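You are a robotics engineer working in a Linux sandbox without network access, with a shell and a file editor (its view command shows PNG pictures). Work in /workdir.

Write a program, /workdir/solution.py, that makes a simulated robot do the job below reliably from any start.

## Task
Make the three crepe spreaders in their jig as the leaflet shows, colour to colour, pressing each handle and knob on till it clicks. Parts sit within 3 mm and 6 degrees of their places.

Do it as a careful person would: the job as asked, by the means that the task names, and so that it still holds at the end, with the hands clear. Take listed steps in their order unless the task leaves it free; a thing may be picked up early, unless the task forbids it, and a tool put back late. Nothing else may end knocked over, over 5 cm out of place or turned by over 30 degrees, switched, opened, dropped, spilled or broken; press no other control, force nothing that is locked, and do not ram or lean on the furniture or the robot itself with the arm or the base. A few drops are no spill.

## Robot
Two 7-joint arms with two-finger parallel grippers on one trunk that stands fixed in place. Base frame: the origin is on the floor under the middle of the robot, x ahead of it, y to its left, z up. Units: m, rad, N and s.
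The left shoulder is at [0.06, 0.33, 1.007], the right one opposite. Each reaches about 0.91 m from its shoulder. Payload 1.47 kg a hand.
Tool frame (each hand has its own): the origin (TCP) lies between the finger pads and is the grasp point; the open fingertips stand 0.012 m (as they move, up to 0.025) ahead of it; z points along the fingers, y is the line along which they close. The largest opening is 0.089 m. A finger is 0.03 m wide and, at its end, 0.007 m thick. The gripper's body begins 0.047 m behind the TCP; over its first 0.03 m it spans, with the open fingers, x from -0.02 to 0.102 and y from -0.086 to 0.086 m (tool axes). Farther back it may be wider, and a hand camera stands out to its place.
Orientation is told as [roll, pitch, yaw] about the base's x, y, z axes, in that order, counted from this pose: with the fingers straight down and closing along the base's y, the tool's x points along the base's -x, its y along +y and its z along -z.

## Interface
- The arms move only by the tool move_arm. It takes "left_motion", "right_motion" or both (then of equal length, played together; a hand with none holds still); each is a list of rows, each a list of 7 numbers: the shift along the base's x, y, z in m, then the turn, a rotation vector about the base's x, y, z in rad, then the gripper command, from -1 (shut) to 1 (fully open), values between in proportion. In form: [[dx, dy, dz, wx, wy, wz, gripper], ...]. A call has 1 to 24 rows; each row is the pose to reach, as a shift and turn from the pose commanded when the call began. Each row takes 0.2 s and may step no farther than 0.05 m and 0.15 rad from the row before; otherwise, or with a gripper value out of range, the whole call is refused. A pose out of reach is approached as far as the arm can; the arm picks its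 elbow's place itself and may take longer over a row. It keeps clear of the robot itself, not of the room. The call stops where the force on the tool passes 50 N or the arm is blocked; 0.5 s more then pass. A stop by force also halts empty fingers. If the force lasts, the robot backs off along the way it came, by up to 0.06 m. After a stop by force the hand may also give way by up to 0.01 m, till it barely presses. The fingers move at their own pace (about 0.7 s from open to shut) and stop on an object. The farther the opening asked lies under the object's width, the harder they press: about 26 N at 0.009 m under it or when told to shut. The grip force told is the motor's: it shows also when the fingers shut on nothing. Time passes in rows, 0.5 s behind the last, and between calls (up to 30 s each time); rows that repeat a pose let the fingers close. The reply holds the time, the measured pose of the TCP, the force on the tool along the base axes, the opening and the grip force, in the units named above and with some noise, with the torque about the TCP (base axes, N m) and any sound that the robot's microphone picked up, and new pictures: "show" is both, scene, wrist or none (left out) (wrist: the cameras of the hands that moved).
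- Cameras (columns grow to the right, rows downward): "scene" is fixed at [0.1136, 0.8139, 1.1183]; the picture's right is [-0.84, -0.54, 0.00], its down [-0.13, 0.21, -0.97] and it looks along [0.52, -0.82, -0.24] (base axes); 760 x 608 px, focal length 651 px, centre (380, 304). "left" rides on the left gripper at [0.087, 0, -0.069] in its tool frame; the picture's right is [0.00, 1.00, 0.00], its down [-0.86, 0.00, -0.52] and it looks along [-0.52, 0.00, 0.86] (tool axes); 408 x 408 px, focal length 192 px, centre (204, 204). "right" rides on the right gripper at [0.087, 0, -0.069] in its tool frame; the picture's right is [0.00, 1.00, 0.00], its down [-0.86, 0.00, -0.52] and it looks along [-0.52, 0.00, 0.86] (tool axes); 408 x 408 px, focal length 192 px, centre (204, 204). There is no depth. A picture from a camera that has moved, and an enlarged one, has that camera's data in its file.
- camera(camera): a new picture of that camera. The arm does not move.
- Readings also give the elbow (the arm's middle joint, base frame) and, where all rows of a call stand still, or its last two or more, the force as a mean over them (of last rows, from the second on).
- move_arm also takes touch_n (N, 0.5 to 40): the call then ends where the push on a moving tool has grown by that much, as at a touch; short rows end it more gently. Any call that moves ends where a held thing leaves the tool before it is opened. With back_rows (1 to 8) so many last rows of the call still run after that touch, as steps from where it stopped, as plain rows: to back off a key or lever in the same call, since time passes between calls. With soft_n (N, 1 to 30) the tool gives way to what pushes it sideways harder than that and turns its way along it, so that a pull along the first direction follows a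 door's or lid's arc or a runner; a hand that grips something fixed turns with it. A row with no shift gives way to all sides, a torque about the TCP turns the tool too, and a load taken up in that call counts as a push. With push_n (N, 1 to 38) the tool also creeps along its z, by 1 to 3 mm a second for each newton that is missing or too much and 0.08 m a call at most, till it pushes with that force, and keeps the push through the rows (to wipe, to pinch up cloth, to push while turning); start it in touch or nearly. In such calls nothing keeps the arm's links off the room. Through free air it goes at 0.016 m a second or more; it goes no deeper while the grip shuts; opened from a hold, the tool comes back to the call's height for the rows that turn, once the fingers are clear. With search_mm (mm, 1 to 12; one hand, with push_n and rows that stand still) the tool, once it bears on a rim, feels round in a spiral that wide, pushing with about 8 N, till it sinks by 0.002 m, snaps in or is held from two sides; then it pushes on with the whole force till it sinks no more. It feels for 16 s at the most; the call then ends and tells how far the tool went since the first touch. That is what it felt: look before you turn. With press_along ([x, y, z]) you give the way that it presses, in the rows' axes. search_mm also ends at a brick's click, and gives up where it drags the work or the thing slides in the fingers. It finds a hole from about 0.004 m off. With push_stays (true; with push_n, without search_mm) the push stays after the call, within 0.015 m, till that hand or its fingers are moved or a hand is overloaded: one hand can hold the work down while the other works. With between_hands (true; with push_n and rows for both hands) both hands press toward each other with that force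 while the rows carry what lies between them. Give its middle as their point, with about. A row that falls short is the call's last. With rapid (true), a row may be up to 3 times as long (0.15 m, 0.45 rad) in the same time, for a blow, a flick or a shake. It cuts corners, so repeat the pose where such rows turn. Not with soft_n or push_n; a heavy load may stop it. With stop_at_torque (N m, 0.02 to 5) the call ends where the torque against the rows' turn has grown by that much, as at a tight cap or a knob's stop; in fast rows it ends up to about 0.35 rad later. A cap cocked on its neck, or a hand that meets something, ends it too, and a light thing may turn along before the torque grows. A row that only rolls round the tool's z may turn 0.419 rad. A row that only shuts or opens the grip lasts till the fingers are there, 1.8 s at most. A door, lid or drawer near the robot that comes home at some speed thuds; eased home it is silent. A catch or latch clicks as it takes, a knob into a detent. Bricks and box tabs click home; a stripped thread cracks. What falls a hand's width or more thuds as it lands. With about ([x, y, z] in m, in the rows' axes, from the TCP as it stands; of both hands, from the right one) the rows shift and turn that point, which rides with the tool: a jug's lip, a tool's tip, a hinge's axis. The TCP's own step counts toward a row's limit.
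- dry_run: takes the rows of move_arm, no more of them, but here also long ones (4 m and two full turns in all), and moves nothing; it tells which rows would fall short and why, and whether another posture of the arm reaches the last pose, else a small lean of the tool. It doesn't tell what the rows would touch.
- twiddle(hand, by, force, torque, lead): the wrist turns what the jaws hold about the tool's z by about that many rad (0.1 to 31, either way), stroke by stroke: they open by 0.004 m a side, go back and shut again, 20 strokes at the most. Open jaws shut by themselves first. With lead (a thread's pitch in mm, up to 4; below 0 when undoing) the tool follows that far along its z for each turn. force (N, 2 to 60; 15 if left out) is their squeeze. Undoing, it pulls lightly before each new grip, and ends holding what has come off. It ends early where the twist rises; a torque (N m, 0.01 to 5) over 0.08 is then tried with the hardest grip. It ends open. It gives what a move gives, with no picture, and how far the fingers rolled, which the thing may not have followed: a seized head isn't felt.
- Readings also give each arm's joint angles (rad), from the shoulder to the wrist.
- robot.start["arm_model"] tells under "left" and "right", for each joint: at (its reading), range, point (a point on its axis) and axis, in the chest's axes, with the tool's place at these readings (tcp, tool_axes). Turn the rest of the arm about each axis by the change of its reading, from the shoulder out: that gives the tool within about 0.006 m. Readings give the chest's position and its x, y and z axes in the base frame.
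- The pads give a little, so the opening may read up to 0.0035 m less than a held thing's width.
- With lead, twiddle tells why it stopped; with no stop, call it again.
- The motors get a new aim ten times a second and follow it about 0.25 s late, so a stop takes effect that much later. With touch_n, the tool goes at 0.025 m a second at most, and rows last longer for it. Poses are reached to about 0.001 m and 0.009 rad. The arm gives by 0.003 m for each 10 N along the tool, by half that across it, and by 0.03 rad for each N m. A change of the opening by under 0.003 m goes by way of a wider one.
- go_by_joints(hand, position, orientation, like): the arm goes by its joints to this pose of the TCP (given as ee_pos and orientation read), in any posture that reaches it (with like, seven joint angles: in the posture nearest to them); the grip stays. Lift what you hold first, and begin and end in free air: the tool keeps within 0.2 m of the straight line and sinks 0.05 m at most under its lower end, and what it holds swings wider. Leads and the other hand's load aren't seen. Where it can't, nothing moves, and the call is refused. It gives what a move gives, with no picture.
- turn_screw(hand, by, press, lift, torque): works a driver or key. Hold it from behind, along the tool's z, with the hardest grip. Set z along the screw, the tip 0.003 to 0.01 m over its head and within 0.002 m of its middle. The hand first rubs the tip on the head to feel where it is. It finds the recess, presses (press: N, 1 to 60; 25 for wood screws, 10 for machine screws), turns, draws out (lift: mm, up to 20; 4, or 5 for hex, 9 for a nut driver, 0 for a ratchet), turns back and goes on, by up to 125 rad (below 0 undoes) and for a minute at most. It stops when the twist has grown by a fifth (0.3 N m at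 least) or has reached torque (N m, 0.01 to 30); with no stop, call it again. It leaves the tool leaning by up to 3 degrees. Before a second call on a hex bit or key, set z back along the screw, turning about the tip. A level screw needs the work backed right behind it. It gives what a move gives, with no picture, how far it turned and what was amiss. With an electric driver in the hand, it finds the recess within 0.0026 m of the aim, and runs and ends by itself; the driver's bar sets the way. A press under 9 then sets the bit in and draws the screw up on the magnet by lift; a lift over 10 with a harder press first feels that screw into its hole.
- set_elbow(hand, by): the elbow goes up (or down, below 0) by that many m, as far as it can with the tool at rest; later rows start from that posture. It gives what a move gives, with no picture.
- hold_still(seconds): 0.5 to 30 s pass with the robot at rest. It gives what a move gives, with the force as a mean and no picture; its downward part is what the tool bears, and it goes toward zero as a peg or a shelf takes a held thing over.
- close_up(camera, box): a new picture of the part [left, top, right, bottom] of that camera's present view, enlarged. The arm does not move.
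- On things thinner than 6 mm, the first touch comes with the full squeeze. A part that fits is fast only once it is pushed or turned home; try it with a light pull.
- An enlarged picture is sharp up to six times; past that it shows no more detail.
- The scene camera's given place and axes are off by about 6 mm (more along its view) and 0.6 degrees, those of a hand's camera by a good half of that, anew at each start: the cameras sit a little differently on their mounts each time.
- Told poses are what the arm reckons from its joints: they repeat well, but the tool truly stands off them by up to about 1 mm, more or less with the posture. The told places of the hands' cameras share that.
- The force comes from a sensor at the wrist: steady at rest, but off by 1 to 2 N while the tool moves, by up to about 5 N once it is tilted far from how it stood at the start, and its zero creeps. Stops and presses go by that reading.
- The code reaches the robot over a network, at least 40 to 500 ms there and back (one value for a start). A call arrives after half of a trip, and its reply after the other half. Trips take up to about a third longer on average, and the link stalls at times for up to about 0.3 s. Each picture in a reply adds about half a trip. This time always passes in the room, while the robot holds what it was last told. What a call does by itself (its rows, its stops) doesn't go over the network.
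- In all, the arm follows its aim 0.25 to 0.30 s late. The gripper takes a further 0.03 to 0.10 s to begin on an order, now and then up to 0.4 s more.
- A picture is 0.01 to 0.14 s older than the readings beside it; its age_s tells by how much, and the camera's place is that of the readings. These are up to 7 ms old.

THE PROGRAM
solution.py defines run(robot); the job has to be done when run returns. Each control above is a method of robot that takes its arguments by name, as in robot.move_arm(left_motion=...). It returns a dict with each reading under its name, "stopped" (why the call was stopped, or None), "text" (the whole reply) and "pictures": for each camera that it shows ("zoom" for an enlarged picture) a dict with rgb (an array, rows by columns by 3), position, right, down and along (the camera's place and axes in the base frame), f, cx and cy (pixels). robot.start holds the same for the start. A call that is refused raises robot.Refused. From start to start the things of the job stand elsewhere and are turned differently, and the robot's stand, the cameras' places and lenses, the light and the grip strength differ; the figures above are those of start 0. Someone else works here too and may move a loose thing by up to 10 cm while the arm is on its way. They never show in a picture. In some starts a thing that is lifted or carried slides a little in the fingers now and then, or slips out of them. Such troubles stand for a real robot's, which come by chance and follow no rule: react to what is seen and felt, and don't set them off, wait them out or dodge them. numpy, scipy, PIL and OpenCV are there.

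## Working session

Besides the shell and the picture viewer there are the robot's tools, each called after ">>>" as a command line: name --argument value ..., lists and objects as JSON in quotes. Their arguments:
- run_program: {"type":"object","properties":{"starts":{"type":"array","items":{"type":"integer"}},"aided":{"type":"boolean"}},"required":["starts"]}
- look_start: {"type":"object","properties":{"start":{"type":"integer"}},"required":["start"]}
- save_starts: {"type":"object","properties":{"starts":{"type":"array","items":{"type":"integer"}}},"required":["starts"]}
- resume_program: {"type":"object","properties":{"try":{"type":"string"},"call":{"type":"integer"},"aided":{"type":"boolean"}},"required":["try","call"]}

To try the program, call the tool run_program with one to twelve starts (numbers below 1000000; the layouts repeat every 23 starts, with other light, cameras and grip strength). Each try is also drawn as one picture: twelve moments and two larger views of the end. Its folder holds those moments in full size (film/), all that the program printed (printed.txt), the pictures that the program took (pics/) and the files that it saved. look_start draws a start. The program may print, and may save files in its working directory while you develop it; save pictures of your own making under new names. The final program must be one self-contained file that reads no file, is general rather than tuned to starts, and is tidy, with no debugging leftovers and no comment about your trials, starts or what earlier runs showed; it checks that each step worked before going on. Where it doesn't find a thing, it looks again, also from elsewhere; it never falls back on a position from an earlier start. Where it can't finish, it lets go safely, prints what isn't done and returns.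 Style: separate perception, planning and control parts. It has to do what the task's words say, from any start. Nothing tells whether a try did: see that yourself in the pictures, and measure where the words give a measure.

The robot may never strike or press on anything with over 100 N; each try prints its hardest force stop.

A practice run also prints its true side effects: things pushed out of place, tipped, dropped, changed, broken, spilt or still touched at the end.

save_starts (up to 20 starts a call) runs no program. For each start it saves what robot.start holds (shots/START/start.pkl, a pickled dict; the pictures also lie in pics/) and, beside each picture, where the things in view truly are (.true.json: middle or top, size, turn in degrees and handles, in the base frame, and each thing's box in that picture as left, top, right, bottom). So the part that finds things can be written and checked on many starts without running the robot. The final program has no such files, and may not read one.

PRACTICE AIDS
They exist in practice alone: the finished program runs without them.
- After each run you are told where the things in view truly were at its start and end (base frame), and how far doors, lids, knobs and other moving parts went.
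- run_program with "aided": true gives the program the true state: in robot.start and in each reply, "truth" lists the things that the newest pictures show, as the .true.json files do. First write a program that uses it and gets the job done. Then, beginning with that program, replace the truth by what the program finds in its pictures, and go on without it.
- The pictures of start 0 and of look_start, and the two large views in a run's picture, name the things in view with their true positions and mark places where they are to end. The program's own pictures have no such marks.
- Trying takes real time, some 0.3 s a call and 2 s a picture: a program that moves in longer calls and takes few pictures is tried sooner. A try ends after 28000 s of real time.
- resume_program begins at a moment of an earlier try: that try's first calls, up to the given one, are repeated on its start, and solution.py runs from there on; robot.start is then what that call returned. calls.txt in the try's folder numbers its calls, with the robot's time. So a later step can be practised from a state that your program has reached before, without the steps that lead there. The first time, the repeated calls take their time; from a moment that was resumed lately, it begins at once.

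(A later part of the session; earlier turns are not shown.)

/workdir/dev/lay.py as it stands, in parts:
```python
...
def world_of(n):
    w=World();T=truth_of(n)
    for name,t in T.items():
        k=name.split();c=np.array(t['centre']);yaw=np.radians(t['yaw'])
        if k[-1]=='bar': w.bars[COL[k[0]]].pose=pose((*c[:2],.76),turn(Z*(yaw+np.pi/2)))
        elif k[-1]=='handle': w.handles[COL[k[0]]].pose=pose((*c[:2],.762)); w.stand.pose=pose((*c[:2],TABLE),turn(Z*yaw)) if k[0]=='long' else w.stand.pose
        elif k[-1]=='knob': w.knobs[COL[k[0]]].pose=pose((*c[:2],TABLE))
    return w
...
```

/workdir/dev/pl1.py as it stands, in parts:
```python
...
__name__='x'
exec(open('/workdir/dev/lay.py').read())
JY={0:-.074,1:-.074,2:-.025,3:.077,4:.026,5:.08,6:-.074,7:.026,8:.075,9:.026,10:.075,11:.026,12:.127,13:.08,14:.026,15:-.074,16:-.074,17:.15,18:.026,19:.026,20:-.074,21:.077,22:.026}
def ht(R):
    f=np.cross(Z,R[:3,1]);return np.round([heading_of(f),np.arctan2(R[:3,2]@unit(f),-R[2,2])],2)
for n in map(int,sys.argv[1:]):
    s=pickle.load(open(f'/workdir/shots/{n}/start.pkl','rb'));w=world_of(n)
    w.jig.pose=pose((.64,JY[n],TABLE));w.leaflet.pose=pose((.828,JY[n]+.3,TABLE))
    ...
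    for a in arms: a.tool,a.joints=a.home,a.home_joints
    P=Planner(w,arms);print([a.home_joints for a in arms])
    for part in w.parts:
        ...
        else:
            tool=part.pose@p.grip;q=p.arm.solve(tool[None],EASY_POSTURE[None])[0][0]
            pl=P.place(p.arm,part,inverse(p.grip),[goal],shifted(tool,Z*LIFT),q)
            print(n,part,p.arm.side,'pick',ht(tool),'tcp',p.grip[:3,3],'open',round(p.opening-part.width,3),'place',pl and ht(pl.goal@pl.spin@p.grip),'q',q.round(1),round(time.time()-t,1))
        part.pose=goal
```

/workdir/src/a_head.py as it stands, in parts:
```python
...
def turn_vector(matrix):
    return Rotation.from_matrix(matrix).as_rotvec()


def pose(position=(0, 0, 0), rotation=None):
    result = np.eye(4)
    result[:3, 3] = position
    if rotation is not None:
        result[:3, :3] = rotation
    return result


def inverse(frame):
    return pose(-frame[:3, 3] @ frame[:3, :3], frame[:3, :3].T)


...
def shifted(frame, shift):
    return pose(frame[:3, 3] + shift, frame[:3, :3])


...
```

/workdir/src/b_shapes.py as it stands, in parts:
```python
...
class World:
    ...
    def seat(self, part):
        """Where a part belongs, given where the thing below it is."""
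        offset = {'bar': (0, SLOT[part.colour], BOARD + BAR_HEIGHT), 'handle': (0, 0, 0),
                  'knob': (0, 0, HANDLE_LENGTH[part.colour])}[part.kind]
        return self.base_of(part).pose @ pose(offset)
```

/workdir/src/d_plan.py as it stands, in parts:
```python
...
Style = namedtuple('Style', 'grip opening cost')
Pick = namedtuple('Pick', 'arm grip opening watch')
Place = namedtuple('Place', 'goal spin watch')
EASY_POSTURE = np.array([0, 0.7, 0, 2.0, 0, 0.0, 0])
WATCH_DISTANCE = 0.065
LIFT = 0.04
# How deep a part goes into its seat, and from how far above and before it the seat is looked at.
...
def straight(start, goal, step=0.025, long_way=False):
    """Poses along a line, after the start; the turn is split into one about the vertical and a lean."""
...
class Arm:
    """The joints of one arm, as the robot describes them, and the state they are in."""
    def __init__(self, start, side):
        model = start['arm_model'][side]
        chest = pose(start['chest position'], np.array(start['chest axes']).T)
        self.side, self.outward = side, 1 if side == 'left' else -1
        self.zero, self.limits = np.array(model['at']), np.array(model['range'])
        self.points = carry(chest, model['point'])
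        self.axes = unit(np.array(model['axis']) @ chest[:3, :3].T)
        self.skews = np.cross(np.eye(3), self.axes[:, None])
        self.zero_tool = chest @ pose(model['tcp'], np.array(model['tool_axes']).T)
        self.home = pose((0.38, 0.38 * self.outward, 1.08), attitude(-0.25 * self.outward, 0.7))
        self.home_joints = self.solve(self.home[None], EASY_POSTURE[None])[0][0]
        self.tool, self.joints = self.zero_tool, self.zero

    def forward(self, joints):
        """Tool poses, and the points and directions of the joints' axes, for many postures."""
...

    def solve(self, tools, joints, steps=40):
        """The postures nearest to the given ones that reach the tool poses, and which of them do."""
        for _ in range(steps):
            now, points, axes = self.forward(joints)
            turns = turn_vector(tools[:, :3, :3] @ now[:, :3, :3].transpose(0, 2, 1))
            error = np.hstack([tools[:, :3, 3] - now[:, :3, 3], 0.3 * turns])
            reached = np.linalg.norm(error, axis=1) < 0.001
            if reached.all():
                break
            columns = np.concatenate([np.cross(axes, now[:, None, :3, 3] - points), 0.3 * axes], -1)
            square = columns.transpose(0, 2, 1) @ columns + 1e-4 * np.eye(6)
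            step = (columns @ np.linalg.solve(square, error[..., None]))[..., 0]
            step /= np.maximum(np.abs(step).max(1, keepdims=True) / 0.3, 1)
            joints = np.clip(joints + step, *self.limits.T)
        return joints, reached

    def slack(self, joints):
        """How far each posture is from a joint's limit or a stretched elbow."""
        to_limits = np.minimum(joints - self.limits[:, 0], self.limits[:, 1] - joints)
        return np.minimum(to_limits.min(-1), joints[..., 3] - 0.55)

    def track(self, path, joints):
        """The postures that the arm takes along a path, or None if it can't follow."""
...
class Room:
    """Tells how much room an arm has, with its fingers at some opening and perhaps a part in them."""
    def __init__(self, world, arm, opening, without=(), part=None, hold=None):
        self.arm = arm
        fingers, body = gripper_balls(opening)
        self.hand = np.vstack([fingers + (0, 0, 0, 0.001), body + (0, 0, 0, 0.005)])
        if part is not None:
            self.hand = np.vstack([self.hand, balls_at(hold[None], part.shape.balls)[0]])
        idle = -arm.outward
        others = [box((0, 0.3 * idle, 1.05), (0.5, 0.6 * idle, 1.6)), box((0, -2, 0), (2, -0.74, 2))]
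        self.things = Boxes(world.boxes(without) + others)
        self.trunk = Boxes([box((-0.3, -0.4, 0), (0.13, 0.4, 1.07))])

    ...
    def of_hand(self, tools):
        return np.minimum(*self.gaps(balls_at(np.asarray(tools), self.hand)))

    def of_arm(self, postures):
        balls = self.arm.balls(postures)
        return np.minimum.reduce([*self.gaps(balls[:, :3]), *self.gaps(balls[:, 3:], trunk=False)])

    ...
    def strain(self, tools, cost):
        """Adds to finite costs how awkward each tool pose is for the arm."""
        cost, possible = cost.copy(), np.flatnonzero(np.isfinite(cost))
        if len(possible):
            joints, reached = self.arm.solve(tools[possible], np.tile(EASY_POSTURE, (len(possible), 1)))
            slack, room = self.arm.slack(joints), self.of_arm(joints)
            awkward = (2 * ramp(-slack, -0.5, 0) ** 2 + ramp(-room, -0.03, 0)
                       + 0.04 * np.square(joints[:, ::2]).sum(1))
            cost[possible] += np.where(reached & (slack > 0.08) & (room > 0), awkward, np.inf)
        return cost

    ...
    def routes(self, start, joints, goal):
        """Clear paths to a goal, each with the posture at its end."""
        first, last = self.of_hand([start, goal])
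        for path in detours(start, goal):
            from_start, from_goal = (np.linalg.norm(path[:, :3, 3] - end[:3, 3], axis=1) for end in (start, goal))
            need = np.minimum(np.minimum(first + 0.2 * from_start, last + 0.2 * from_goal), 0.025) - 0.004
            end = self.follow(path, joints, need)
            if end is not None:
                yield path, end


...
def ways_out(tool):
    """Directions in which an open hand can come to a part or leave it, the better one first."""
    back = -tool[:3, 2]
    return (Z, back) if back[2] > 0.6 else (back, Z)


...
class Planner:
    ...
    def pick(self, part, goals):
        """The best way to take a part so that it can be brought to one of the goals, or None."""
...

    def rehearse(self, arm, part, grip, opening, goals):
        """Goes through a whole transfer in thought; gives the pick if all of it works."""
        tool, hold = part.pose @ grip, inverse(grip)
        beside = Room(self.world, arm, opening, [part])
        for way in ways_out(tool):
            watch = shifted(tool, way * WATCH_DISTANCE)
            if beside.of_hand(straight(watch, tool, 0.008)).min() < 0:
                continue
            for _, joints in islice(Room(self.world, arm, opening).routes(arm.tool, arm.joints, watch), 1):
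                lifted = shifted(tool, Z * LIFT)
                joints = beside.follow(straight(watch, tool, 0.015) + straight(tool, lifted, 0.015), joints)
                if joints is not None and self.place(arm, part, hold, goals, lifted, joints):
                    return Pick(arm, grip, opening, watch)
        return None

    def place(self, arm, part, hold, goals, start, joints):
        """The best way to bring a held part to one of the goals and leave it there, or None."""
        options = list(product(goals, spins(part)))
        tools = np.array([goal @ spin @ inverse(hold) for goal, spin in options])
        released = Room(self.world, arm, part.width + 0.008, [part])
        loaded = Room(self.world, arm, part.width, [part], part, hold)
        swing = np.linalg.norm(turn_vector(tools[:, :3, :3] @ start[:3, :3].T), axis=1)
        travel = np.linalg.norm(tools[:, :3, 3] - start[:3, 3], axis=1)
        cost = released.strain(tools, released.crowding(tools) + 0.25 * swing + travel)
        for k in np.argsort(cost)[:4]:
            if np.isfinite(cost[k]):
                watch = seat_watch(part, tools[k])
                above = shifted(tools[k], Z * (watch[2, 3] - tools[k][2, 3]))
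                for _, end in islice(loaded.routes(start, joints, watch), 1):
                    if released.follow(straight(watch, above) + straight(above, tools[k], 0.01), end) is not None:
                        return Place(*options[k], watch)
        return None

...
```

```bash
cd /workdir; sed -i 's/self.home = pose((0.38, 0.38 \* self.outward, 1.08), attitude(-0.25 \* self.outward, 0.7))/self.home = pose((0.47, 0.42 * self.outward, 1.08), attitude(0.2 * self.outward, 0.4))/; s/box((0, 0.3 \* idle, 1.05), (0.5, 0.6 \* idle, 1.6))/box((0, 0.32 * idle, 1.06), (0.55, 0.6 * idle, 1.6))/' src/d_plan.py
cat > dev/pl2.py <<'E'
import sys
__name__='x'
exec(open('/workdir/dev/lay.py').read())
src=open('/workdir/dev/pl1.py').read();exec(src[src.index('JY='):src.index('for n in')])
n=9
s=pickle.load(open(f'/workdir/shots/{n}/start.pkl','rb'));w=world_of(n)
w.jig.pose=pose((.64,JY[n],TABLE));w.leaflet.pose=pose((.828,JY[n]+.3,TABLE))
arms=[Arm(s,a) for a in('left','right')]
for a in arms: a.tool,a.joints=a.home,a.home_joints;print(a.joints)
for b in w.bars.values(): b.pose=w.seat(b)
P=Planner(w,arms)
f0=Room.follow
def follow(self,path,joints,need=0.0):
    g=self.of_hand(path)-need
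    if g.min()<0: print('   hand',len(path),g.argmin(),g.min().round(4));return None
    p=self.arm.track(path,joints)
    if p is None: print('   track',len(path));return None
    r=self.of_arm(p);print('   arm',len(path),r.argmin(),r.min().round(4),p[r.argmin()])
    return f0(self,path,joints,need)
Room.follow=follow
r0=Planner.rehearse;cnt=[0]
def reh(self,arm,part,grip,*a):
    cnt[0]+=1
    if cnt[0]>2: sys.exit()
    print('REH',arm.side,ht(part.pose@grip));return r0(self,arm,part,grip,*a)
Planner.rehearse=reh
P.pick(w.handles[RED],[w.seat(w.handles[RED])])
E
export OMP_NUM_THREADS=1 OPENBLAS_NUM_THREADS=1; time python3 dev/pl2.py | head -70
```

```text
[-0.1031 -0.5125 -0.0947  2.3334 -0.0605  0.919   0.0313]
[-0.1038 -0.5132 -0.0952  2.3339 -0.0607  0.9193  0.031 ]
REH right [0.79 1.15]
   arm 15 13 0.1347 [ 0.5059  0.7479 -0.8283  1.9312  2.042   1.2613 -2.2773]
   arm 8 4 0.1224 [ 0.5058  0.8799 -0.7555  1.7667  2.138   1.1879 -2.2341]
   hand 19 5 -0.0389
   hand 17 5 -0.0389
   hand 19 7 -0.0389
   hand 23 5 -0.0389
   hand 33 1 -0.0088
   hand 33 3 -0.0088
   hand 27 6 -0.0256
   hand 41 1 -0.0094
   hand 37 3 -0.0111
   hand 41 3 -0.0094
   hand 45 3 -0.0111
   hand 32 1 -0.0043
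   hand 41 1 -0.0043
   hand 49 1 -0.0043
   hand 46 1 -0.0043
   hand 40 1 -0.0043
   hand 54 1 -0.0043
   hand 54 1 -0.0043
   hand 62 1 -0.0043
   hand 19 2 -0.0401
   hand 17 2 -0.0401
   hand 19 4 -0.0401
   hand 23 5 -0.0401
   hand 33 1 -0.0088
   hand 33 3 -0.0088
   hand 27 6 -0.0261
   hand 40 1 -0.0094
   hand 37 3 -0.0111
   hand 40 3 -0.0094
   hand 44 3 -0.0111
   hand 32 1 -0.0043
   hand 41 1 -0.0043
   hand 48 1 -0.0043
   hand 46 1 -0.0043
   hand 40 1 -0.0043
   hand 53 1 -0.0043
   hand 54 1 -0.0043
   hand 61 1 -0.0043
   hand 18 2 -0.0424
   hand 16 2 -0.0424
   hand 18 4 -0.0424
   hand 22 5 -0.0424
   hand 32 1 -0.0088
   hand 32 3 -0.0088
   hand 26 6 -0.026
   hand 40 1 -0.0094
   hand 36 3 -0.0111
   hand 40 3 -0.0094
   hand 44 3 -0.0111
   hand 31 1 -0.0043
   hand 40 1 -0.0043
   hand 48 1 -0.0043
   hand 45 1 -0.0043
   hand 39 1 -0.0043
   hand 53 1 -0.0043
   hand 53 1 -0.0043
   hand 61 1 -0.0043
   hand 19 4 -0.0413
   hand 17 4 -0.0413
   hand 19 6 -0.0413
   hand 23 5 -0.0389
   hand 33 1 -0.0088
   hand 33 3 -0.0088
   hand 27 6 -0.0263
   hand 40 1 -0.0094
real	0m6.570s
user	0m5.652s
sys	0m0.785s
```

```bash
cd /workdir; python3 - <<'E'
s=open('src/d_plan.py').read()
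s=s.replace("""Pick = namedtuple('Pick', 'arm grip opening watch')""","""Approach = namedtuple('Approach', 'entry joints path')
Pick = namedtuple('Pick', 'arm grip opening approach')""")
s=s.replace("WATCH_DISTANCE = 0.065\n","OVERHEAD = 1.06\nWATCH_DISTANCE = 0.065\n")
s=s.replace("self.home_joints = self.solve(self.home[None], EASY_POSTURE[None])[0][0]","self.home_joints = self.easiest(self.home[None])[0][0]")
old=s[s.index("    def solve(self"):s.index("    def slack(")]
new='''    def solve(self, tools, joints, steps, relax=0.0):
        """The postures nearest to the given ones that reach the tool poses, and which of them do.

        With relax, the spare freedom of the arm is used to bring its rolling joints toward zero.
        """
        for _ in range(steps):
            now, points, axes = self.forward(joints)
            turns = turn_vector(tools[:, :3, :3] @ now[:, :3, :3].transpose(0, 2, 1))
            error = np.hstack([tools[:, :3, 3] - now[:, :3, 3], 0.3 * turns])
            reached = np.linalg.norm(error, axis=1) < 0.001
            if reached.all() and not relax:
                break
            columns = np.concatenate([np.cross(axes, now[:, None, :3, 3] - points), 0.3 * axes], -1)
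            wish = -relax * joints * (0.3, 0, 1, 0, 0.6, 0, 0.4)
            square = columns.transpose(0, 2, 1) @ columns + 1e-4 * np.eye(6)
            rest = error - np.einsum('nk,nki->ni', wish, columns)
            step = wish + (columns @ np.linalg.solve(square, rest[..., None]))[..., 0]
            step /= np.maximum(np.abs(step).max(1, keepdims=True) / 0.3, 1)
            joints = np.clip(joints + step, *self.limits.T)
        return joints, reached

    def easiest(self, tools):
        """An easy posture for each tool pose, and which poses are in reach."""
        joints, _ = self.solve(tools, np.tile(EASY_POSTURE, (len(tools), 1)), 22, relax=0.4)
        return self.solve(tools, joints, 6)

'''
s=s.replace(old,new)
s=s.replace("self.arm.solve(tools[possible], np.tile(EASY_POSTURE, (len(possible), 1)))","self.arm.easiest(tools[possible])")
s=s.replace("""            from_start, from_goal = (np.linalg.norm(path[:, :3, 3] - end[:3, 3], axis=1) for end in (start, goal))
            need = np.minimum(np.minimum(first + 0.2 * from_start, last + 0.2 * from_goal), 0.025) - 0.004
            end = self.follow(path, joints, need)
            if end is not None:
                yield path, end
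""","""            from_start, from_goal = (np.linalg.norm(path[:, :2, 3] - end[:2, 3], axis=1) for end in (start, goal))
            need = np.minimum(np.minimum(first + 0.2 * from_start, last + 0.2 * from_goal), 0.025) - 0.004
            end = self.follow(path, joints, need)
            if end is not None:
                yield path, end

    def ways_up(self, start, joints):
        \"\"\"Clear paths to above all things, where the arm may change its posture freely.\"\"\"
        for near, far in ((0.42, 0.7), (0.5, 0.6), (0.5, 0.5)):
            goal = start.copy()
            goal[0, 3], goal[2, 3] = np.clip(start[0, 3], near, far), max(start[2, 3], OVERHEAD)
            if self.arm.solve(goal[None], joints[None], 15)[1][0]:
                yield from islice(self.routes(start, joints, goal), 1)

    def approach(self, goal, joints):
        \"\"\"How to come down to a goal from above so as to be there in the given posture, or None.\"\"\"
        for path, entry_joints in self.ways_up(goal, joints):
            return Approach(path[-1], entry_joints, np.array([*path[-2::-1], goal, goal]))
        return None
""")
old=s[s.index("    def rehearse("):s.index("    def place(")]
new='''    def rehearse(self, arm, part, grip, opening, goals):
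        """Goes through a whole transfer in thought; gives the pick if all of it works."""
        tool = part.pose @ grip
        joints, lifted = arm.easiest(tool[None])[0][0], shifted(tool, Z * LIFT)
        beside = Room(self.world, arm, opening, [part])
        lifted_joints = beside.follow(straight(tool, lifted, 0.01), joints)
        if lifted_joints is None or not self.place(arm, part, inverse(grip), goals, lifted, lifted_joints):
            return None
        for way in ways_out(tool):
            watch = shifted(tool, way * WATCH_DISTANCE)
            watch_joints = beside.follow(straight(tool, watch, 0.01), joints)
            if watch_joints is not None:
                approach = Room(self.world, arm, opening).approach(watch, watch_joints)
                if approach:
                    return Pick(arm, grip, opening, approach)
        return None

'''
s=s.replace(old,new)
open('src/d_plan.py','w').write(s)
s=open('dev/pl1.py').read()
s=s.replace("p.arm.solve(tool[None],EASY_POSTURE[None])","p.arm.easiest(tool[None])").replace(";print([a.home_joints for a in arms])","").replace("'q',q.round(1),","'q',q.round(1),p.approach.joints.round(1),")
open('dev/pl1.py','w').write(s)
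E
export OMP_NUM_THREADS=1 OPENBLAS_NUM_THREADS=1; (python3 dev/pl1.py 0 1 2 3 4 5 6 7 8 9 10 11 > /tmp/a.txt &  python3 dev/pl1.py 12 13 14 15 16 17 18 19 20 21 22 > /tmp/b.txt; wait); head -18 /tmp/a.txt; cat /tmp/a.txt /tmp/b.txt | awk '/NO PLAN/ || $NF>5 || /None/'
```

```text
0 red bar left pick [-1.45  0.5 ] tcp [-0.0029  0.      0.0112] open 0.02 place [0.  0.5] q [-0.2  1.1  0.4  1.   0.2  1.  -1.6] [-0.3  0.6  0.4  1.1  0.2  1.4 -1.4] 0.3
0 green bar right pick [1.13 0.5 ] tcp [-0.0029  0.      0.0112] open 0.02 place [0.  0.5] q [ 0.4  0.6  0.4  2.2 -0.2 -0.  -0.3] [-0.   0.   0.8  2.   0.2  0.7 -0.5] 0.4
0 blue bar right pick [0.89 0.5 ] tcp [-0.0029  0.      0.0112] open 0.02 place [0.  0.5] q [ 0.6  1.1  0.2  1.2 -0.   0.4 -0.2] [ 0.6  0.9  0.2  0.6 -0.   1.1 -0.2] 0.4
0 red handle right pick [0.   1.15] tcp [-0.0068  0.      0.0681] open 0.02 place [0.   1.15] q [-0.3  0.7 -0.   2.4 -0.3 -1.1  0. ] [-0.3 -0.2 -0.2  2.6 -1.  -0.6  0.6] 1.0
0 green handle right pick [-0.52  1.15] tcp [-0.0059  0.0034  0.0781] open 0.02 place [-0.    1.15] q [ 0.3  0.7  0.1  2.2  1.  -1.1 -0.2] [ 0.4  0.1  0.2  2.2  1.6 -1.  -1. ] 1.1
0 blue handle right pick [0.   1.15] tcp [-0.0068  0.      0.0881] open 0.02 place [0.   1.15] q [-0.1  0.6 -0.   2.5 -0.2 -1.1  0. ] [-0.2 -0.3 -0.1  2.7 -0.6 -0.5  0.3] 1.0
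0 red knob right pick [-0.26  0.65] tcp [-0.0016  0.0004  0.0299] open 0.02 place [-0.    0.65] q [ 0.1  0.4 -0.1  2.7  0.3 -0.6  0. ] [ 0.4 -0.1 -0.4  1.9  2.8 -0.7 -2.7] 1.2
0 green knob right pick [-0.26  0.65] tcp [-0.0016  0.0004  0.0299] open 0.02 place [-0.    0.65] q [-0.3  0.6  0.   2.1 -0.  -0.3  0. ] [-0.4  0.1  0.1  2.   0.   0.5 -0. ] 1.1
0 blue knob left pick [-1.31  0.65] tcp [-0.0004  0.0016  0.0299] open 0.02 place [-1.57  0.65] q [ 0.5  0.8  0.5  1.9 -0.2 -0.1 -0.4] [ 0.2  0.4  0.8  1.7 -0.   0.6 -0.4] 1.3
1 red bar left pick [-1.27  0.5 ] tcp [-0.0029  0.      0.0112] open 0.02 place [0.  0.5] q [-0.5  0.8  0.6  1.7  0.2  0.6 -1.5] [-0.5  0.5  0.6  1.4  0.2  1.2 -1.3] 0.3
1 green bar right pick [0.8 0.5] tcp [ 0.0029 -0.      0.0112] open 0.02 place [-0.   0.5] q [ 0.8  0.5 -0.   2.2 -0.  -0.1  0. ] [ 0.8 -0.   0.   2.  -0.   0.7  0. ] 0.3
1 blue bar right pick [1.06 0.5 ] tcp [-0.0029  0.      0.0112] open 0.02 place [0.  0.5] q [ 0.7  1.1  0.2  1.2 -0.   0.4 -0.3] [ 0.7  0.9  0.2  0.7 -0.   1.1 -0.2] 0.4
1 red handle right pick [0.   1.15] tcp [-0.0068  0.      0.0681] open 0.02 place [0.   1.15] q [-0.3  0.7 -0.   2.2 -0.3 -1.   0.1] [-0.4 -0.  -0.   2.4 -0.9 -0.5  0.6] 1.1
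1 green handle right pick [-0.52  1.15] tcp [-0.0059  0.0034  0.0781] open 0.02 place [-0.    1.15] q [ 0.3  0.8  0.1  1.9  1.  -1.  -0.4] [ 0.3  0.3  0.2  1.9  1.6 -0.9 -1.1] 1.4
1 blue handle right pick [0.  1.3] tcp [-0.0072  0.      0.087 ] open 0.02 place [0.  1.3] q [-0.1  0.8 -0.   2.2 -0.2 -1.2  0. ] [-0.2  0.  -0.   2.5 -0.3 -0.7  0.2] 1.4
1 red knob right pick [-0.26  0.65] tcp [-0.0016  0.0004  0.0299] open 0.02 place [-0.    0.65] q [-0.1  0.5 -0.1  2.4  0.1 -0.4  0. ] [ 1.  -0.4 -1.   2.2 -0.8  0.6  0.6] 1.3
1 green knob right pick [0.   0.65] tcp [-0.0016  0.      0.0299] open 0.02 place [0.   0.65] q [-0.1  0.9  0.1  1.7 -0.  -0.  -0.1] [-0.1  0.1  0.1  1.9  0.   0.5 -0.1] 1.2
1 blue knob right pick [-0.26  0.65] tcp [-0.0016  0.0004  0.0299] open 0.02 place [-0.    0.65] q [-0.3  0.8  0.   1.9  0.  -0.1 -0. ] [-0.3  0.2  0.   1.8  0.   0.5 -0. ] 1.1
9 red knob right pick [-0.79  0.85] tcp [-0.0033  0.0033  0.0292] open 0.02 place [0.26 0.85] q [ 0.3  0.6 -0.   2.6  1.  -0.9  0.1] [ 0.3 -0.1 -0.1  2.1  2.1 -0.9 -1.5] 8.4
```

```bash
cd /workdir; grep '^9 ' /tmp/a.txt; wc -l /tmp/a.txt /tmp/b.txt; cat /tmp/a.txt /tmp/b.txt | awk '{print $3,$4}' | sort | uniq -c; grep -h -o "heard[^']*" -r runs/006_start0/printed.txt | sort | uniq -c; cat runs/006_start0/calls.txt | sed -n 1,12p | cut -c1-250
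```

```text
9 red bar left pick [-1.48  0.5 ] tcp [ 0.0029 -0.      0.0112] open 0.02 place [-0.   0.5] q [-0.4  1.   0.4  1.2  0.2  1.  -1.8] [-0.4  0.7  0.4  0.9  0.2  1.6 -1.6] 0.3
9 green bar right pick [0.63 0.5 ] tcp [-0.0029  0.      0.0112] open 0.02 place [0.  0.5] q [ 1.2  0.5 -0.3  2.4  0.2 -0.1  0.2] [ 1.8 -0.2 -0.9  2.1 -0.4  0.7  0.5] 0.4
9 blue bar left pick [-0.16  0.5 ] tcp [-0.0029  0.      0.0112] open 0.02 place [0.  0.5] q [-0.1  0.4  0.1  2.4 -0.1 -0.2 -0. ] [-0.5 -0.2  0.5  2.2  0.3  0.7 -0.3] 0.3
9 red handle right pick [1.05 1.15] tcp [-0.0034 -0.0059  0.0681] open 0.02 place [1.05 1.15] q [-1.   1.4  1.2  1.6 -0.1  0.4 -1.5] [-1.3  1.   1.5  1.8  0.   0.7 -1.3] 1.5
9 green handle left pick [-0.79  1.15] tcp [-0.0048  0.0048  0.0781] open 0.02 place [-0.26  1.15] q [ 0.5  1.1  0.2  1.4 -0.3 -0.5 -0. ] [ 0.3  0.5  0.4  1.8 -0.4 -0.2  0.1] 1.1
9 blue handle right pick [0.26 1.3 ] tcp [-0.007  -0.0019  0.087 ] open 0.02 place [0.26 1.3 ] q [ 0.1  0.9  0.   2.  -0.2 -1.1  0. ] [ 0.   0.1  0.   2.4 -0.3 -0.7  0.2] 1.3
9 red knob right pick [-0.79  0.85] tcp [-0.0033  0.0033  0.0292] open 0.02 place [0.26 0.85] q [ 0.3  0.6 -0.   2.6  1.  -0.9  0.1] [ 0.3 -0.1 -0.1  2.1  2.1 -0.9 -1.5] 8.4
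9 green knob right pick [0.52 0.65] tcp [-0.0014 -0.0008  0.0299] open 0.02 place [-0.    0.65] q [ 0.2  0.4  0.1  2.7 -0.1 -0.6 -0.1] [ 1.1 -0.6 -0.7  2.5 -0.6  0.6  0.3] 1.2
9 blue knob left pick [-1.05  0.85] tcp [-0.0031  0.0053  0.0306] open 0.02 place [-1.57  0.85] q [-0.2  1.3  0.8  1.2  0.   0.3 -1.2] [-0.6  0.5  1.   1.7  0.2  0.5 -1. ] 0.6
  108 /tmp/a.txt
   99 /tmp/b.txt
  207 total
     46 bar left
     23 bar right
     15 handle left
     54 handle right
     19 knob left
     50 knob right
      1 heard: snap
1 1.6 s move_arm
2 3.3 s move_arm
3 7.7 s go_by_joints
4 11.7 s go_by_joints
5 12.9 s move_arm
6 15.6 s move_arm
7 18.2 s move_arm
8 20.0 s move_arm
9 21.4 s move_arm
10 22.5 s move_arm
11 22.6 s camera
12 25.1 s move_arm
```

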